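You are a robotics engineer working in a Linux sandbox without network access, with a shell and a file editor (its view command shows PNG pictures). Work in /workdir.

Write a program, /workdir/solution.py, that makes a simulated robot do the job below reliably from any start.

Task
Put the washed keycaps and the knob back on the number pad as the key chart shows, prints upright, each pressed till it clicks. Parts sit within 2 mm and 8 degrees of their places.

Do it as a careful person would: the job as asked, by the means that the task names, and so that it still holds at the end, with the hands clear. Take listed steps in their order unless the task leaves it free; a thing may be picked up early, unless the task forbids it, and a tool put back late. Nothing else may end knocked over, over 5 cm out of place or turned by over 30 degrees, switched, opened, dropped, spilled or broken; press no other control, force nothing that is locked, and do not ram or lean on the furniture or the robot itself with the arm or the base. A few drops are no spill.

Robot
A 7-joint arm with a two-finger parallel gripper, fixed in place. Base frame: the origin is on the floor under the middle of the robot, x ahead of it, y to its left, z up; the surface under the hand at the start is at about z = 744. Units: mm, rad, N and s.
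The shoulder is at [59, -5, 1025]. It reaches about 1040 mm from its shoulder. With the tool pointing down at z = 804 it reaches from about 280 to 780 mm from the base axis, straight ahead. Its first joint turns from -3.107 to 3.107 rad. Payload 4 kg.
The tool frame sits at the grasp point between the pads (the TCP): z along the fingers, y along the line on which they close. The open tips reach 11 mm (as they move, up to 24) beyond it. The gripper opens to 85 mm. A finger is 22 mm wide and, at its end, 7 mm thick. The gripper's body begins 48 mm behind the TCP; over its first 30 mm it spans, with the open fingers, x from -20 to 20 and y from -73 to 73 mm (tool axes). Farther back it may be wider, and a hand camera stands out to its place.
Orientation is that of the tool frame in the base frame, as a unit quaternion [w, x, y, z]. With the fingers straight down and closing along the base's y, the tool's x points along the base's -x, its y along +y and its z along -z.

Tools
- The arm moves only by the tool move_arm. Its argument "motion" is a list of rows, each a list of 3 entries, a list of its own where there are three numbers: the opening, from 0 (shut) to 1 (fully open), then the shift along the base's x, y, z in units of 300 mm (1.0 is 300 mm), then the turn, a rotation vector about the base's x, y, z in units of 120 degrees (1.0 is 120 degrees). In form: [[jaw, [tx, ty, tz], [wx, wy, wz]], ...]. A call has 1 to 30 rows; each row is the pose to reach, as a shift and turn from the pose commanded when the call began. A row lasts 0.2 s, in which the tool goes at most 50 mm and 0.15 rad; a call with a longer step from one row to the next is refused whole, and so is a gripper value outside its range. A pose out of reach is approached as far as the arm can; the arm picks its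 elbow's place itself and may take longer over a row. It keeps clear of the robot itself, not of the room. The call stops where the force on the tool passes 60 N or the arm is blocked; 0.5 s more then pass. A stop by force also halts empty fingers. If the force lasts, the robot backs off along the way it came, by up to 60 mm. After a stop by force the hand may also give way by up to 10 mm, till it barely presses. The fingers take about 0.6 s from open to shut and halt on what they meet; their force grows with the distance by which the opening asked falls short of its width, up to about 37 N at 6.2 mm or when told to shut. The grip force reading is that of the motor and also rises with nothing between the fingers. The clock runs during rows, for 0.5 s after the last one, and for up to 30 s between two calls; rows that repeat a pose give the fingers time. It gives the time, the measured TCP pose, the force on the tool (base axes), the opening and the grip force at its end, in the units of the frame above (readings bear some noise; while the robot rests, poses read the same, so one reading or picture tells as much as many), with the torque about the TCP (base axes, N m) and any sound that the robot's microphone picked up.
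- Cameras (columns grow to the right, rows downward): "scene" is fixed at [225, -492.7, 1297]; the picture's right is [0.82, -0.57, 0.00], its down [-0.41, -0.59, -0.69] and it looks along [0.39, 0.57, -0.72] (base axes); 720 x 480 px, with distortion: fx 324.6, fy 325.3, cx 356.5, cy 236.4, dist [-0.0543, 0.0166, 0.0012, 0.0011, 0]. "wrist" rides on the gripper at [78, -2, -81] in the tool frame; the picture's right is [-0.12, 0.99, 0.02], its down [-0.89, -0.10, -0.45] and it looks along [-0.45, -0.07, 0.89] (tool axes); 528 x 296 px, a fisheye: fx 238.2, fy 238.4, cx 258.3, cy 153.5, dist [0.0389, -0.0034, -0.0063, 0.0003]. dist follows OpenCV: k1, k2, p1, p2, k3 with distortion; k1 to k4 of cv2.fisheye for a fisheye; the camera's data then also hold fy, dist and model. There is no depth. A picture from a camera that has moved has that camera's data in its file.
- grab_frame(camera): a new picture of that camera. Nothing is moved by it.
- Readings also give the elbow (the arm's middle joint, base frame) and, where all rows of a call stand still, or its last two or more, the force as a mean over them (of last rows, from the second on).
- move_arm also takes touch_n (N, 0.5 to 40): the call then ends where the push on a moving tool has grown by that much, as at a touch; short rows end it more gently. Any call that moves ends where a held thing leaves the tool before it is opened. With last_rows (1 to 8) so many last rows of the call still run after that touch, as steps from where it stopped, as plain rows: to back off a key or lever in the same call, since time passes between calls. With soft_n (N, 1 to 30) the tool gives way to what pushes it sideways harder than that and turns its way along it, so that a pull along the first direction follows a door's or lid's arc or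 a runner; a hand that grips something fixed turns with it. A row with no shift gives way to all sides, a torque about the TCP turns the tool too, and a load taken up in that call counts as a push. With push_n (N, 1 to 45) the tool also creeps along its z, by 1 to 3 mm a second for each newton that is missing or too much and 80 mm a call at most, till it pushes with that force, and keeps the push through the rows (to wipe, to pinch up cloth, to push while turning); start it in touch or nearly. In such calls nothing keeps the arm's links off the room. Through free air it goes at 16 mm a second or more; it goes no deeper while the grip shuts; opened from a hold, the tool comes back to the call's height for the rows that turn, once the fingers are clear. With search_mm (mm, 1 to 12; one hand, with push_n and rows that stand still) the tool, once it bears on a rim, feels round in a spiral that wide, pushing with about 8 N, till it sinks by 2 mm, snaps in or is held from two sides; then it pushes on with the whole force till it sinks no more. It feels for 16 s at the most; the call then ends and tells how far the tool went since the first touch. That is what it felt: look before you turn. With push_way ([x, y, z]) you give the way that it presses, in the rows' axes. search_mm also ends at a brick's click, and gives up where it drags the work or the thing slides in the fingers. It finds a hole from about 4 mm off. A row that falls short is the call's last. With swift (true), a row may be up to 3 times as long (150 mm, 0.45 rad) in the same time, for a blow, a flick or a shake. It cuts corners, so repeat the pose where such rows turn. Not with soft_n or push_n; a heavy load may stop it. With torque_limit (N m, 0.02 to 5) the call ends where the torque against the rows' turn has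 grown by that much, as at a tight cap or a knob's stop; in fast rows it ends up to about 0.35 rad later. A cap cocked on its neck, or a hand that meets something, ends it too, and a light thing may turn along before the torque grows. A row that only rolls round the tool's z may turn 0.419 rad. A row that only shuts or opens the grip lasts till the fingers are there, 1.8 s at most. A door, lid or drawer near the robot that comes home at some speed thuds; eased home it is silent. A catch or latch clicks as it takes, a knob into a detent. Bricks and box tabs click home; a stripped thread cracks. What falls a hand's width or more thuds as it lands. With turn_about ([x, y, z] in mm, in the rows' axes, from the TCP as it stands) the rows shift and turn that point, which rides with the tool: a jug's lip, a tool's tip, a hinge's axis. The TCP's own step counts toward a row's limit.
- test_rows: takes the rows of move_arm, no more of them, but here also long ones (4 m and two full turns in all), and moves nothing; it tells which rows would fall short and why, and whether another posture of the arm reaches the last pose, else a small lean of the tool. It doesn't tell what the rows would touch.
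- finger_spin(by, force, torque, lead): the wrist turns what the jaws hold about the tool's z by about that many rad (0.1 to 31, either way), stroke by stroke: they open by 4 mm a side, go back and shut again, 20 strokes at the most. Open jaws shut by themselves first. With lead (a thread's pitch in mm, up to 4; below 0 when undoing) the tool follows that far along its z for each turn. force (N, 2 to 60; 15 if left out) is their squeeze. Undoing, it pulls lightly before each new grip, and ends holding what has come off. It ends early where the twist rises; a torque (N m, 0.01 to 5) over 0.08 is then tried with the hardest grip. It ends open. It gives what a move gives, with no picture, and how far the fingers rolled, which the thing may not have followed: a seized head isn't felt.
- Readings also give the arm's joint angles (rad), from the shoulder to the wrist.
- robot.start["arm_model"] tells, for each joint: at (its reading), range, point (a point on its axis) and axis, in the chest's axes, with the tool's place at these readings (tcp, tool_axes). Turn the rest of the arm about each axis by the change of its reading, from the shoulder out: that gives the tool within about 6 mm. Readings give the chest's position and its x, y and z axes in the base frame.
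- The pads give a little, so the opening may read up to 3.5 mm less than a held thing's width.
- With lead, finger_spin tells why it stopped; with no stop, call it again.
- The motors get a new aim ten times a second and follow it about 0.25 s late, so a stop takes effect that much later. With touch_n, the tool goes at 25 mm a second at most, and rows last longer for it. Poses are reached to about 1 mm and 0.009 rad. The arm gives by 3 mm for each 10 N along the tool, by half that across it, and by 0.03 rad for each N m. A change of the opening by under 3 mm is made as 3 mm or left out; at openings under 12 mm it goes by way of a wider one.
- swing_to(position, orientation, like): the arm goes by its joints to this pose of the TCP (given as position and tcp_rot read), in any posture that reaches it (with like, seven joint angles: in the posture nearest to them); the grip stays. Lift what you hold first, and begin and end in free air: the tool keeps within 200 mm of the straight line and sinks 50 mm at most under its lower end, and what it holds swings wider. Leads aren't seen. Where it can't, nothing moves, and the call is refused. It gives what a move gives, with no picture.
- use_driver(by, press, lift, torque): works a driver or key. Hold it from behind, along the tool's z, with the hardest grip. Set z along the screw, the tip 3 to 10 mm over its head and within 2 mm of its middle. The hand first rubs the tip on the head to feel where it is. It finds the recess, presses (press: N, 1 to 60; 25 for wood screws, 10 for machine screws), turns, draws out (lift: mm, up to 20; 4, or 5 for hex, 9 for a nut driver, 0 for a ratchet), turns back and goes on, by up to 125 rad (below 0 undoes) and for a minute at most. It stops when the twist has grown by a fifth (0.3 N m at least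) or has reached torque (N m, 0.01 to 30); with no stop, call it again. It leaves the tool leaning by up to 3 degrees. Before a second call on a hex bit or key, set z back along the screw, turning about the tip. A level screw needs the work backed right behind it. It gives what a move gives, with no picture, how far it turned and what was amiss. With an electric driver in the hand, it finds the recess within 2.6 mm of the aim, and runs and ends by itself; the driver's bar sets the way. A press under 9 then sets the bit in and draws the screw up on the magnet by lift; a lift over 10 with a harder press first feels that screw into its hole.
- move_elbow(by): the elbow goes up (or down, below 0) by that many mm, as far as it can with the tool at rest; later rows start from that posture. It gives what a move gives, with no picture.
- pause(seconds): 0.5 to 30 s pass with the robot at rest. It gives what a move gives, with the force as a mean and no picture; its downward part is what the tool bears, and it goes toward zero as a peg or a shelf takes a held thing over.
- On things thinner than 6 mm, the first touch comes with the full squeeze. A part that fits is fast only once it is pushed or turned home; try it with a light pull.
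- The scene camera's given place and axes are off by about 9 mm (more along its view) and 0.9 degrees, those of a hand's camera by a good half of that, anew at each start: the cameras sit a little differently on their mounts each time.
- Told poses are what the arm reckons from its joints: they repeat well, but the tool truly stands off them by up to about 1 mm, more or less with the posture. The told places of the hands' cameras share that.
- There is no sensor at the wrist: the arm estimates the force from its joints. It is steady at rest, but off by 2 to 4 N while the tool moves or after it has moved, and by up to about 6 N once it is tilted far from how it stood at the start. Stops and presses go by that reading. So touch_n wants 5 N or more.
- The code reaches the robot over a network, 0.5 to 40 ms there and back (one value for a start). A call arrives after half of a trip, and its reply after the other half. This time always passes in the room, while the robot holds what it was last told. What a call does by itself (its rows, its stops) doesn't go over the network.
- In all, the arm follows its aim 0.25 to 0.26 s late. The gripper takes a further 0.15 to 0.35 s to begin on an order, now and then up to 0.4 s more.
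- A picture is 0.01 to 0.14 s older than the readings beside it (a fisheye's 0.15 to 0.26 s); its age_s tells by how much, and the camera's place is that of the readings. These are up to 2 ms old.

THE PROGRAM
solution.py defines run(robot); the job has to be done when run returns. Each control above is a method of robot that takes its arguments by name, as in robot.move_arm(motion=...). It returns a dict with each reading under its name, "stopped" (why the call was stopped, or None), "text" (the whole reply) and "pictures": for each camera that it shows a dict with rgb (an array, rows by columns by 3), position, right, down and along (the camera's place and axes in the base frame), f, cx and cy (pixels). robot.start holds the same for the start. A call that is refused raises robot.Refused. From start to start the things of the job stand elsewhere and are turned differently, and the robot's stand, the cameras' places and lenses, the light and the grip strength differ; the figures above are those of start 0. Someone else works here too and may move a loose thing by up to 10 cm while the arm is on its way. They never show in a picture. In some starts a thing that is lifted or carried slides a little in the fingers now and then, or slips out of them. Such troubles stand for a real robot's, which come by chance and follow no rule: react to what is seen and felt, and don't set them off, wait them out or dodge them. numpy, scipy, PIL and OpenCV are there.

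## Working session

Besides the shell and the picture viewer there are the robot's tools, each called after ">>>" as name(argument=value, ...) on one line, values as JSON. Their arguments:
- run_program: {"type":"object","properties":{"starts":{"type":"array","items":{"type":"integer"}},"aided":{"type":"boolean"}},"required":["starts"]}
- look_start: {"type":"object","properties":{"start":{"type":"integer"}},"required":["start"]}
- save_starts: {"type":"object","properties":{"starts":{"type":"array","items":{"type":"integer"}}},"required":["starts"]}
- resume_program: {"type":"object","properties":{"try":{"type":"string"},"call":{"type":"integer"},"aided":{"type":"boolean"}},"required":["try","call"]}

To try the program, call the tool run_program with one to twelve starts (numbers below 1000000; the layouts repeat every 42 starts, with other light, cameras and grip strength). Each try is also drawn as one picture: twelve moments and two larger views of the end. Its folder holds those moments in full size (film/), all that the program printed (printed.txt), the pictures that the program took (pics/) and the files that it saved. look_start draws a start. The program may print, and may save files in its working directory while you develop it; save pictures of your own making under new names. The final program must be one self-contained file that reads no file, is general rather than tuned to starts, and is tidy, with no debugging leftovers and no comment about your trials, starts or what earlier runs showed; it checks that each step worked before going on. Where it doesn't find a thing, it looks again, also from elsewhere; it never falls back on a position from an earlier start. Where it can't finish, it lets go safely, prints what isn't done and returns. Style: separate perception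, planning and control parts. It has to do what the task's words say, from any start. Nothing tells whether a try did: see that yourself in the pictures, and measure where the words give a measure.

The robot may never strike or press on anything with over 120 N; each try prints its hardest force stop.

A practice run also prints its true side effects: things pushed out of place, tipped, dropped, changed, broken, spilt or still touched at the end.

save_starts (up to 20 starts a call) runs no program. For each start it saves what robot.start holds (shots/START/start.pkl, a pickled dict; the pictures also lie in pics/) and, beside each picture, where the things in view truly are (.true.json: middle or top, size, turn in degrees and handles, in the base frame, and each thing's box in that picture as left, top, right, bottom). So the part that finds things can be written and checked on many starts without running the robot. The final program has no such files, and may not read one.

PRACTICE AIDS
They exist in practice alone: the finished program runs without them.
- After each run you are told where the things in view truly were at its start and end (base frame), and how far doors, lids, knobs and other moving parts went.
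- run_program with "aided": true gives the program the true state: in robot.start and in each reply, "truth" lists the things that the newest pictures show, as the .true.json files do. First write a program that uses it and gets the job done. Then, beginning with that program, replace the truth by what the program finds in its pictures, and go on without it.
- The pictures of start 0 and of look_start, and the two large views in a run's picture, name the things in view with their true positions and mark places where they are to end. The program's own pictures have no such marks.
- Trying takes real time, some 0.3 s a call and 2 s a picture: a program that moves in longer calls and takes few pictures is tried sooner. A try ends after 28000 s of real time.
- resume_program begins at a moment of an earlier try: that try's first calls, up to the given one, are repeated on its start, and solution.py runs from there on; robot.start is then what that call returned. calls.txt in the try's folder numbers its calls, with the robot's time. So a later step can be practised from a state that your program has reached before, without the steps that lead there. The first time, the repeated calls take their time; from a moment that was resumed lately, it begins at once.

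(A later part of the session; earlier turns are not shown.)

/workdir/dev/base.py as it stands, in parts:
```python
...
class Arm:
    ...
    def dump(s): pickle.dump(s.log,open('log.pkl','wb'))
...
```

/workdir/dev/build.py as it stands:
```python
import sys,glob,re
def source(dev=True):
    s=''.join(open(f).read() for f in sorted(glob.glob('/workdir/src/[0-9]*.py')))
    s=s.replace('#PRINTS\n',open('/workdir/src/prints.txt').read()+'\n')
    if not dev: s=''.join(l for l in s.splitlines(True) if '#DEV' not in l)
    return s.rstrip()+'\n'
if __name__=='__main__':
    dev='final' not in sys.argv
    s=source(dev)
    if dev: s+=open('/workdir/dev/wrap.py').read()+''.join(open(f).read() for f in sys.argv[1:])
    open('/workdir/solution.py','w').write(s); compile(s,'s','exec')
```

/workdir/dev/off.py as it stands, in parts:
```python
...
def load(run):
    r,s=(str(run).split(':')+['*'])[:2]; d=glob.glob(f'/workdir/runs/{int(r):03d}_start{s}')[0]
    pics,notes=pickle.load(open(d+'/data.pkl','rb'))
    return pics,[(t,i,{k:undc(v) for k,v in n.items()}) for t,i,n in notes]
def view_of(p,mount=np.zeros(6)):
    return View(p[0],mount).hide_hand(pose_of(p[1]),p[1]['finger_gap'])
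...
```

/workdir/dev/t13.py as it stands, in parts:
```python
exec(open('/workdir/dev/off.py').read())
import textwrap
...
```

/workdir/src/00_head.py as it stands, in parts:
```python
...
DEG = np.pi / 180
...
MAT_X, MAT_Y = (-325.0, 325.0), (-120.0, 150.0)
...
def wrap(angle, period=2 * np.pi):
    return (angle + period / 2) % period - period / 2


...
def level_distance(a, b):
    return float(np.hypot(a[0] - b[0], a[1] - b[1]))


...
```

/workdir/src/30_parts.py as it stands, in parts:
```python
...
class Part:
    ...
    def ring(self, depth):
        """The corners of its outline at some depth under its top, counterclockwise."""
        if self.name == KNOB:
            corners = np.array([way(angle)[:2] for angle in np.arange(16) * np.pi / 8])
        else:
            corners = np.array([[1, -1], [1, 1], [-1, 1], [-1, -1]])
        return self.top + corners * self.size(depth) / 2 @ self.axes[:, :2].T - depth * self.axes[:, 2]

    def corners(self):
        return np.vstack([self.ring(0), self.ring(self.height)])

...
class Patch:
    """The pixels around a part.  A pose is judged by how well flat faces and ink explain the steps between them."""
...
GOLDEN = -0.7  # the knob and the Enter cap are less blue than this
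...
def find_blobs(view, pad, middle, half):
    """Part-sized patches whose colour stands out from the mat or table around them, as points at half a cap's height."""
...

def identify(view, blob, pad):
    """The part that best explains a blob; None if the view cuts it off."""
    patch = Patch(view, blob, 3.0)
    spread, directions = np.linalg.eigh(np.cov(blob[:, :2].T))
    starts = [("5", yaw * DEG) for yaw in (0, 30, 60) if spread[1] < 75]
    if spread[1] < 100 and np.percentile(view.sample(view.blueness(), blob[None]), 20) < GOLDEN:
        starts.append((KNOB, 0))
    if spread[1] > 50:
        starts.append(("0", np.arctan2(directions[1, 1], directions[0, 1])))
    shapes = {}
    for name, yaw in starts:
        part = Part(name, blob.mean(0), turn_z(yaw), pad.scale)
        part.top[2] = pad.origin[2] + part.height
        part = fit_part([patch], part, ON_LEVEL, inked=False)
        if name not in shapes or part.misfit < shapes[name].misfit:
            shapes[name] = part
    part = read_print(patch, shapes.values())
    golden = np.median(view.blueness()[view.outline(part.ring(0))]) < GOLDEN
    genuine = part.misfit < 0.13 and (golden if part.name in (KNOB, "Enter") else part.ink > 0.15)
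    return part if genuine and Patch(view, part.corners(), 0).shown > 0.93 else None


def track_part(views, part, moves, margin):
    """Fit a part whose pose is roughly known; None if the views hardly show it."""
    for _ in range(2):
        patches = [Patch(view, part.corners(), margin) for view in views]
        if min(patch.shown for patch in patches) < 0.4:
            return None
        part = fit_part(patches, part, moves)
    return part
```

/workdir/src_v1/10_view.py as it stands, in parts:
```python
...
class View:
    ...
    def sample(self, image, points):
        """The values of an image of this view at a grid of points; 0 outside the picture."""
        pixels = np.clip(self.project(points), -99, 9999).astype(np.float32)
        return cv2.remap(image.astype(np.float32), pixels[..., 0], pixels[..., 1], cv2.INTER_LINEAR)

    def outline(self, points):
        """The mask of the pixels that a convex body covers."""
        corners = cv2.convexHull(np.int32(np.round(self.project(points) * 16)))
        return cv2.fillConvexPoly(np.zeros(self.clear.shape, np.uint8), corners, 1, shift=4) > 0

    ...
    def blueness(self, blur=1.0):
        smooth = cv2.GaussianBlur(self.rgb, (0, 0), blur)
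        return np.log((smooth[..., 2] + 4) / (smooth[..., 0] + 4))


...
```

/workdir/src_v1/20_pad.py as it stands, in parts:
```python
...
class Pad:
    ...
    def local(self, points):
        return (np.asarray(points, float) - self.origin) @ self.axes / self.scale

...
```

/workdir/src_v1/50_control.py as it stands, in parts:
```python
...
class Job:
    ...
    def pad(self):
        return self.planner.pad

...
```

View /workdir/out/a.png

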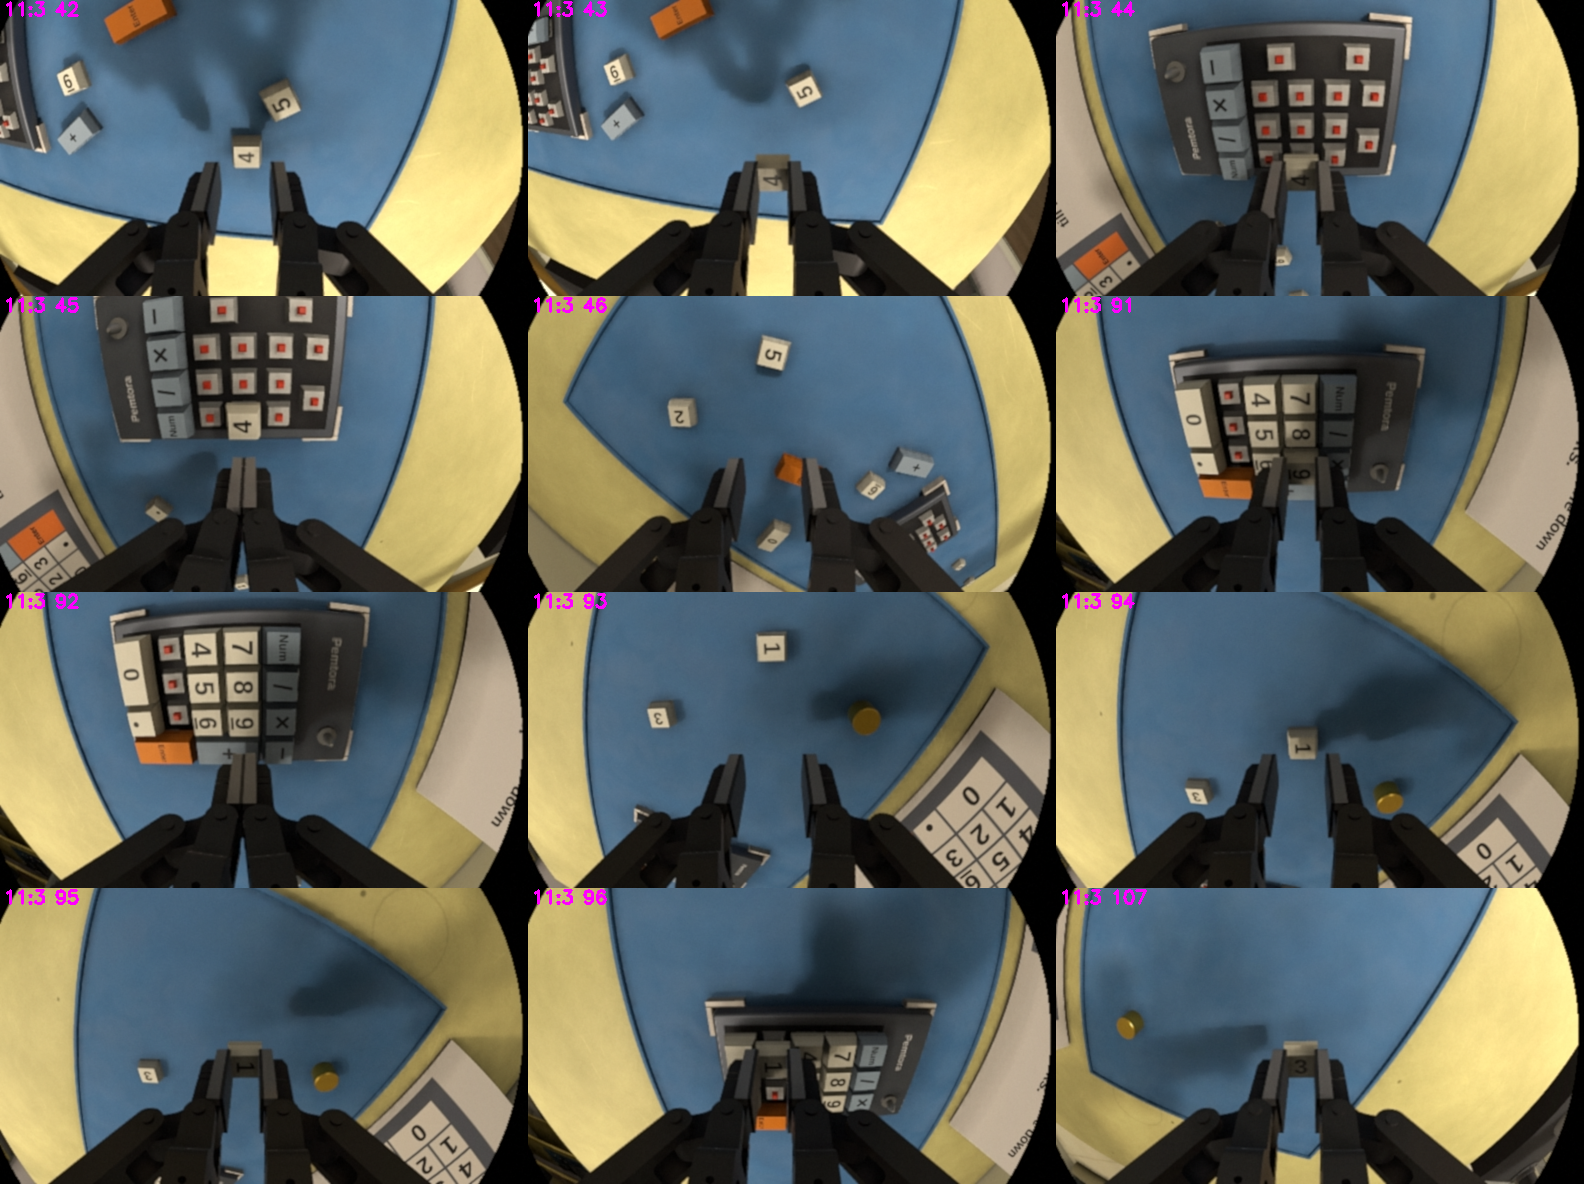

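```bash
cd /workdir && export OMP_NUM_THREADS=1 && cat > dev/t14.py <<'EOF'
exec(open('/workdir/dev/off.py').read())
src=open('/workdir/src/30_parts.py').read()
s=src[src.index('def identify'):src.index('def track_part')]
s=s[:s.index('    golden = ')]+"    return part, np.median(view.blueness()[view.outline(part.ring(0))]), Patch(view, part.corners(), 0).shown\n"
s=s.replace("spread[1] < 100 and np.percentile(view.sample(view.blueness(), blob[None]), 20) < GOLDEN","spread[1] < 100")
exec(s)
out=[]
for run in sys.argv[2:]:
  pics,notes=load(run); pad=notes[0][2]['pad']; mount=notes[0][2]['mount']
  known={}
  for t,i,n in notes:
    if t=='inspect': known.setdefault(n['rough'].name,n['rough'])
  for i in range(11,17):
    v=view_of(pics[i],mount)
    for b in find_blobs(v,pad,v.place,230):
        if level_distance(b.mean(0),v.place)>190 or pad.local(b.mean(0))[1]>MAT_Y[1]+15: continue
        t0=time.time(); p,g,sh=identify(v,b,pad)
        k=min(known.values(),key=lambda k:level_distance(k.top,p.top))
        real=level_distance(k.top,p.top)<8
        out.append((run,i,real,k.name if real else '',p.name,round(wrap(p.yaw-k.yaw)/DEG) if real else 0,p.misfit,p.ink,g,sh,level_distance(p.top,v.place),p.evidence[1][2] if len(p.evidence)>1 else 9,time.time()-t0,pad.local(p.top)))
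pickle.dump(out,open(f'/tmp/id{sys.argv[1]}.pkl','wb'))
EOF
(python3 dev/t14.py a 10:0 10:1 11:2 11:3 11:4 & python3 dev/t14.py b 11:5 11:8 11:16 11:18 11:26; wait); python3 - <<'EOF'
import pickle,numpy as np
np.set_printoptions(suppress=True,precision=2,linewidth=200)
o=pickle.load(open('/tmp/ida.pkl','rb'))+pickle.load(open('/tmp/idb.pkl','rb'))
o=[x for x in o if x[9]>0.93]
good=[x for x in o if x[2] and x[3]==x[4] and (abs(x[5])<10 or x[3]=='knob')]
print(len(o),len(good),'time',np.mean([x[12] for x in o]))
for n in sorted({x[3] for x in good}):
    a=np.array([x[6:9]+x[11:12] for x in good if x[3]==n]); print(n,len(a),'mis',np.percentile(a[:,0],[50,100]),'ink',np.percentile(a[:,1],[0,50]),'gold',np.percentile(a[:,2],[0,50,100]),'marg',np.percentile(a[:,3],[0,50]))
for x in o:
    if not any(x is g for g in good): print(x[:6],np.array(x[6:12]),x[13])
EOF
```

```text
455 350 time 0.2043365866273314
+ 18 mis [0.03 0.06] ink [1.23 1.53] gold [-0.05  0.08  0.2 ] marg [0.87 1.28]
- 18 mis [0.04 0.07] ink [1.02 1.59] gold [-0.04  0.08  0.19] marg [0.67 1.31]
. 19 mis [0.03 0.06] ink [1.38 1.69] gold [-0.28 -0.18 -0.03] marg [1.13 1.42]
/ 17 mis [0.04 0.09] ink [1.14 1.63] gold [-0.    0.08  0.2 ] marg [0.09 0.26]
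0 18 mis [0.04 0.07] ink [0.89 1.81] gold [-0.27 -0.15 -0.05] marg [0.15 0.51]
1 16 mis [0.04 0.08] ink [1.55 1.98] gold [-0.28 -0.18 -0.01] marg [0.68 1.15]
2 21 mis [0.03 0.06] ink [1.15 2.13] gold [-0.28 -0.14 -0.08] marg [0.35 1.17]
3 24 mis [0.04 0.07] ink [1.2  1.88] gold [-0.29 -0.18 -0.05] marg [0.58 0.99]
4 18 mis [0.03 0.07] ink [1.48 2.1 ] gold [-0.29 -0.13 -0.06] marg [1.11 1.73]
5 19 mis [0.04 0.09] ink [1.38 2.02] gold [-0.29 -0.16 -0.08] marg [0.76 1.1 ]
6 19 mis [0.04 0.06] ink [1.43 2.04] gold [-0.28 -0.15 -0.04] marg [0.61 1.12]
7 23 mis [0.03 0.06] ink [1.46 2.04] gold [-0.28 -0.15 -0.07] marg [0.66 1.35]
8 19 mis [0.04 0.07] ink [1.15 1.78] gold [-0.29 -0.13 -0.02] marg [0.38 0.78]
9 24 mis [0.04 0.08] ink [1.19 1.81] gold [-0.25 -0.15 -0.06] marg [0.56 1.15]
Enter 20 mis [0.05 0.09] ink [0.36 0.72] gold [-1.84 -1.29 -1.11] marg [0.08 0.26]
Num 22 mis [0.05 0.24] ink [0.67 1.4 ] gold [-0.07  0.08  0.19] marg [0.06 0.59]
knob 17 mis [0.14 0.43] ink [0. 0.] gold [-1.4  -1.19 -0.87] marg [0.02 0.76]
x 18 mis [0.03 0.06] ink [1.29 1.87] gold [-0.04  0.09  0.19] marg [0.24 1.27]
('10:0', 11, False, '', 'Enter', 0) [  0.18   0.01  -0.42   1.   147.12   0.  ] [-161.12  152.28   11.  ]
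('10:0', 11, False, '', '+', 0) [  0.38   0.    -0.23   1.   121.85   0.  ] [-213.16 -121.72   11.  ]
('10:0', 11, False, '', 'x', 0) [  0.45   0.03   0.68   1.   148.32   0.  ] [-316.9  -110.87   11.  ]
('10:0', 11, False, '', '+', 0) [  0.5    0.03  -0.05   1.   163.49   0.  ] [-316.37  145.04   11.  ]
('10:0', 11, False, '', 'Enter', 0) [  0.2    0.01  -0.43   1.   138.35   0.  ] [-332.1   91.9   11. ]
('10:0', 12, False, '', 'Enter', 0) [  0.17   0.01  -0.43   0.98 149.09   0.01] [-71.67 152.91  11.  ]
('10:0', 12, False, '', '+', 0) [  0.57   0.02   0.63   1.   152.47   0.  ] [-233.26 -115.39   11.  ]
('10:0', 13, False, '', 'Num', 0) [  0.34   0.15  -0.2    1.   147.6    0.01] [ 14.95 150.69  11.  ]
('10:0', 13, False, '', '+', 0) [  0.1    0.03  -0.23   0.98 169.28   0.01] [-167.57 -121.61   11.  ]
('10:0', 14, False, '', '0', 0) [  0.18   0.04  -0.42   1.   147.32   0.01] [209.33 152.85  11.  ]
('10:0', 14, False, '', '+', 0) [  0.11   0.01  -0.2    0.98 169.2    0.  ] [  33.  -121.4   11. ]
('10:0', 15, False, '', 'Enter', 0) [  0.21   0.02  -0.42   1.   149.38   0.01] [296.22 153.53  11.  ]
('10:0', 15, False, '', '+', 0) [  0.1    0.02  -0.25   0.95 171.14   0.  ] [ 114.05 -121.7    11.  ]
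('10:0', 16, False, '', 'Enter', 0) [ 0.35  0.   -0.34  1.   41.04  0.  ] [334.25 -55.22  11.  ]
('10:0', 16, False, '', 'Enter', 0) [ 0.5   0.   -0.19  1.   98.1   0.01] [ 313.24 -122.35   11.  ]
('10:0', 16, False, '', 'Enter', 0) [  0.32   0.    -0.27   1.   160.86   0.  ] [311.23 150.36  11.  ]
('10:0', 16, False, '', '+', 0) [  0.21   0.02  -0.22   0.99 140.99   0.  ] [ 204.06 -122.53   11.  ]
('10:1', 12, False, '', 'Num', 0) [  0.24   0.13  -0.31   1.   152.08   0.  ] [ -55.73 -119.55   11.  ]
('10:1', 14, False, '', '+', 0) [  0.12   0.04  -0.36   0.98 180.84   0.01] [  21.2  -121.46   11.  ]
('10:1', 15, False, '', '+', 0) [  0.11   0.03  -0.36   0.98 180.26   0.01] [ 106.84 -121.4    11.  ]
('10:1', 16, False, '', '+', 0) [  0.32   0.03   0.53   1.   137.47   0.01] [311.21 142.98  11.  ]
('10:1', 16, False, '', 'Enter', 0) [  0.61   0.    -0.08   1.   119.85   0.04] [ 314.82 -119.12   11.  ]
('10:1', 16, False, '', '+', 0) [  0.13   0.04  -0.35   0.99 180.     0.  ] [ 191.54 -120.99   11.  ]
('11:2', 11, False, '', '-', 0) [  0.35   0.03   0.39   1.   158.54   0.01] [-317.66  140.7    11.  ]
('11:2', 11, False, '', 'Enter', 0) [  0.06   0.    -0.47   1.   131.67   0.  ] [-333.06   87.69   11.  ]
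('11:2', 11, False, '', '+', 0) [  0.5    0.05  -0.14   1.   148.92   0.01] [-318.13 -115.21   11.  ]
('11:2', 12, False, '', '.', 0) [  0.26   0.07  -0.48   1.   141.79   0.01] [-148.08  152.17   11.  ]
('11:2', 12, False, '', 'Num', 0) [  0.27   0.14  -0.35   1.   163.02   0.01] [-249.52 -121.14   11.  ]
('11:2', 13, False, '', '+', 0) [  0.16   0.07  -0.34   0.95 163.79   0.01] [-164.8  -121.62   11.  ]
('11:2', 14, True, '2', '9', -90) [ 0.6   0.13 -0.25  0.95 80.15  0.02] [135.94  88.37  11.  ]
('11:2', 14, False, '', 'Num', 0) [  0.26   0.15  -0.32   1.   163.85   0.01] [  35.   -121.19   11.  ]
('11:2', 15, False, '', '+', 0) [  0.16   0.09  -0.33   0.98 161.58   0.02] [ 123.55 -121.57   11.  ]
('11:2', 16, False, '', '+', 0) [  0.24   0.05  -0.31   1.   123.25   0.01] [ 312.63 -121.16   11.  ]
('11:2', 16, False, '', '+', 0) [  0.15   0.06  -0.34   0.96 162.77   0.01] [ 206.53 -121.59   11.  ]
('11:3', 11, False, '', 'Num', 0) [  0.18   0.2   -0.42   1.   116.94   0.1 ] [-204.29 -121.61   11.  ]
('11:3', 11, False, '', '+', 0) [  0.42   0.06  -0.27   1.   148.13   0.02] [-318.8 -114.7   11. ]
('11:3', 11, False, '', '+', 0) [  0.34   0.01  -0.35   1.   118.09   0.  ] [-325.53  -55.79   11.  ]
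('11:3', 11, False, '', '+', 0) [  0.28   0.04  -0.31   1.   179.54   0.02] [-315.96  145.14   11.  ]
('11:3', 11, False, '', '+', 0) [  0.07   0.01  -0.62   1.   153.28   0.  ] [-328.55  101.12   11.  ]
('11:3', 12, False, '', '+', 0) [  0.15   0.01  -0.45   1.   179.93   0.  ] [-269.33 -122.43   11.  ]
('11:3', 13, False, '', '+', 0) [  0.15   0.01  -0.45   1.   180.06   0.  ] [-184.2  -122.05   11.  ]
('11:3', 14, False, '', 'knob', 0) [  0.12   0.    -0.61   1.   160.24   0.05] [179.   152.66  13.  ]
('11:3', 14, False, '', '+', 0) [  0.14   0.01  -0.44   1.   178.74   0.  ] [  16.47 -121.6    11.  ]
('11:3', 15, False, '', '1', 0) [  0.1    0.    -0.62   1.   164.48   0.  ] [265.5  156.24  11.  ]
('11:3', 15, False, '', '+', 0) [  0.14   0.02  -0.46   1.   177.58   0.  ] [ 102.69 -121.59   11.  ]
('11:3', 16, False, '', '+', 0) [  0.17   0.03  -0.42   1.   116.4    0.02] [ 310.62 -121.07   11.  ]
('11:3', 16, False, '', '0', 0) [  0.2    0.01  -0.61   1.   159.97   0.  ] [311.9  154.15  11.  ]
('11:3', 16, False, '', '+', 0) [  0.18   0.01  -0.45   0.97 181.53   0.  ] [ 183.3  -121.66   11.  ]
('11:4', 12, False, '', '+', 0) [  0.09   0.02  -0.24   0.98 168.96   0.  ] [ 260.81 -121.96   11.  ]
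('11:4', 12, False, '', '+', 0) [  0.11   0.06  -0.3    1.   117.47   0.03] [ 111.15 -121.49   11.  ]
('11:4', 13, False, '', '+', 0) [  0.11   0.03  -0.23   0.98 168.96   0.  ] [ 175.33 -121.72   11.  ]
('11:4', 14, False, '', '+', 0) [  0.11   0.04  -0.22   0.98 168.56   0.01] [ -24.6  -121.49   11.  ]
('11:4', 15, False, '', '+', 0) [  0.17   0.02  -0.28   0.99 167.29   0.  ] [-111.6  -121.48   11.  ]
('11:5', 11, False, '', '+', 0) [  0.52   0.04  -0.01   1.   175.02   0.  ] [318.98 142.44  11.  ]
('11:5', 11, False, '', '+', 0) [  0.59   0.03  -0.     1.   143.75   0.01] [ 316.28 -116.1    11.  ]
('11:5', 12, False, '', '+', 0) [  0.21   0.01  -0.26   1.   176.97   0.  ] [ 272.69 -121.86   11.  ]
('11:5', 13, False, '', '+', 0) [  0.21   0.01  -0.27   1.   177.5    0.01] [ 188.67 -121.84   11.  ]
('11:5', 14, False, '', '+', 0) [  0.2    0.01  -0.26   1.   176.08   0.01] [ -12.28 -121.53   11.  ]
('11:5', 16, False, '', '+', 0) [  0.37   0.02  -0.23   1.   150.99   0.  ] [-312.15  150.41   11.  ]
('11:5', 16, False, '', '+', 0) [  0.25   0.01  -0.25   1.   175.02   0.  ] [-183.4  -121.26   11.  ]
('11:5', 16, False, '', '-', 0) [  0.48   0.08   0.43   1.   101.36   0.04] [-319.94 -112.27   11.  ]
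('11:8', 11, False, '', '+', 0) [  0.55   0.06  -0.04   1.   145.28   0.  ] [ 317.62 -115.02   11.  ]
('11:8', 11, False, '', '+', 0) [  0.45   0.02  -0.16   1.   170.44   0.  ] [316.17 145.77  11.  ]
('11:8', 11, False, '', 'Num', 0) [  0.27   0.11  -0.26   1.   114.09   0.02] [ 185.61 -121.43   11.  ]
('11:8', 11, False, '', 'Enter', 0) [  0.11   0.01  -0.47   1.   146.65   0.01] [190.57 152.44  11.  ]
('11:8', 12, False, '', '0', 0) [  0.2    0.01  -0.26   0.99 174.47   0.  ] [ 266.44 -122.28   11.  ]
('11:8', 12, False, '', 'Enter', 0) [  0.11   0.04  -0.5    1.   146.52   0.  ] [105.73 153.22  11.  ]
('11:8', 13, False, '', '+', 0) [  0.33   0.03   0.59   0.93 167.65   0.  ] [ 178.55 -115.61   11.  ]
('11:8', 13, False, '', '0', 0) [  0.09   0.01  -0.48   1.   146.9    0.  ] [ 21.02 152.81  11.  ]
('11:8', 14, False, '', '+', 0) [  0.17   0.01  -0.22   1.   173.45   0.  ] [ -19.37 -122.31   11.  ]
('11:8', 14, False, '', '0', 0) [  0.1    0.01  -0.48   1.   146.17   0.  ] [-178.38  152.92   11.  ]
('11:8', 15, False, '', '+', 0) [  0.16   0.01  -0.25   0.99 173.3    0.  ] [-104.38 -122.15   11.  ]
('11:8', 16, False, '', '+', 0) [  0.12   0.    -0.26   0.99 172.94   0.  ] [-190.01 -122.19   11.  ]
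('11:8', 16, False, '', 'knob', 0) [  0.59   0.     0.61   1.   104.32   0.04] [-318.71 -112.62   13.  ]
('11:8', 16, False, '', '+', 0) [  0.28   0.02   0.62   1.   138.94   0.01] [-310.71  144.92   11.  ]
('11:16', 11, False, '', 'Num', 0) [  0.18   0.11  -0.22   1.   122.92   0.04] [-148.92 -122.65   11.  ]
('11:16', 11, False, '', '+', 0) [  0.4    0.05  -0.13   1.   148.56   0.02] [-320.02 -114.31   11.  ]
('11:16', 11, False, '', '+', 0) [  0.28   0.09  -0.09   1.   174.1    0.02] [-316.98  144.27   11.  ]
('11:16', 12, False, '', 'Num', 0) [  0.18   0.11  -0.2    1.   123.73   0.03] [ -61.52 -122.23   11.  ]
('11:16', 12, False, '', '+', 0) [  0.09   0.01  -0.25   0.99 183.2    0.01] [-274.08 -122.68   11.  ]
('11:16', 13, False, '', '+', 0) [  0.1    0.01  -0.24   0.99 182.91   0.  ] [-190.08 -122.72   11.  ]
('11:16', 15, False, '', '+', 0) [  0.06   0.01  -0.24   0.99 182.54   0.  ] [  96.27 -122.02   11.  ]
('11:16', 16, False, '', '+', 0) [  0.16   0.04  -0.22   1.   113.12   0.08] [ 311.01 -121.9    11.  ]
('11:16', 16, False, '', '+', 0) [  0.2    0.05  -0.21   1.   146.43   0.01] [312.39 151.01  11.  ]
('11:18', 11, False, '', '+', 0) [  0.53   0.05  -0.09   1.   156.46   0.02] [-319.56 -112.28   11.  ]
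('11:18', 11, False, '', '+', 0) [  0.43   0.07  -0.17   1.   168.79   0.02] [-318.59  144.18   11.  ]
('11:18', 14, True, '/', '/', -180) [ 0.02  2.18 -0.05  1.   80.19  0.26] [161.7  -75.68  11.  ]
('11:18', 14, False, '', '2', 0) [ 0.31  0.01 -0.06  1.   16.3   0.  ] [168.09  -7.52  11.  ]
('11:18', 15, True, '/', '/', 180) [  0.03   1.87  -0.04   1.   113.39   0.18] [161.63 -75.71  11.  ]
('11:18', 15, False, '', 'Num', 0) [  0.22   0.09  -0.3    1.   184.32   0.01] [ 103.53 -120.92   11.  ]
('11:18', 16, False, '', '+', 0) [  0.15   0.02  -0.28   1.   124.75   0.  ] [ 309.76 -119.99   11.  ]
('11:18', 16, False, '', '+', 0) [  0.37   0.02  -0.23   1.   140.12   0.  ] [312.51 151.05  11.  ]
('11:18', 16, True, '/', '/', -180) [  0.03   1.5   -0.03   1.   181.58   0.09] [161.2  -74.72  11.  ]
('11:26', 11, False, '', '+', 0) [  0.12   0.05  -0.24   1.   120.52   0.  ] [-176.16 -121.69   11.  ]
('11:26', 11, False, '', '+', 0) [  0.58   0.03   0.06   1.   155.17   0.02] [-320.66 -112.52   11.  ]
('11:26', 11, False, '', '0', 0) [  0.19   0.02  -0.2    1.   130.67   0.  ] [-326.57  -60.97   11.  ]
('11:26', 11, False, '', '+', 0) [  0.41   0.04   0.11   1.   177.57   0.  ] [-317.2   143.23   11.  ]
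('11:26', 12, False, '', '+', 0) [  0.12   0.06  -0.23   0.97 121.27   0.  ] [ -88.6  -121.62   11.  ]
('11:26', 13, False, '', '+', 0) [  0.12   0.09  -0.23   0.96 120.77   0.01] [  -3.25 -121.32   11.  ]
('11:26', 14, False, '', '+', 0) [  0.11   0.07  -0.21   0.98 121.14   0.01] [ 196.01 -121.08   11.  ]
('11:26', 14, False, '', '6', 0) [ 0.2   0.   -1.21  0.94 19.99  0.  ] [180.17  12.29  11.  ]
('11:26', 15, False, '', '+', 0) [  0.1    0.06  -0.2    1.   120.59   0.01] [ 278.2  -121.32   11.  ]
('11:26', 16, False, '', '0', 0) [  0.25   0.    -0.29   1.   120.07   0.01] [ 311.45 -122.69   11.  ]
('11:26', 16, False, '', 'Enter', 0) [ 0.54  0.   -0.43  1.   38.39  0.  ] [334.96  37.91  11.  ]
('11:26', 16, False, '', '+', 0) [  0.31   0.04  -0.11   1.   148.92   0.01] [314.16 150.09  11.  ]
```

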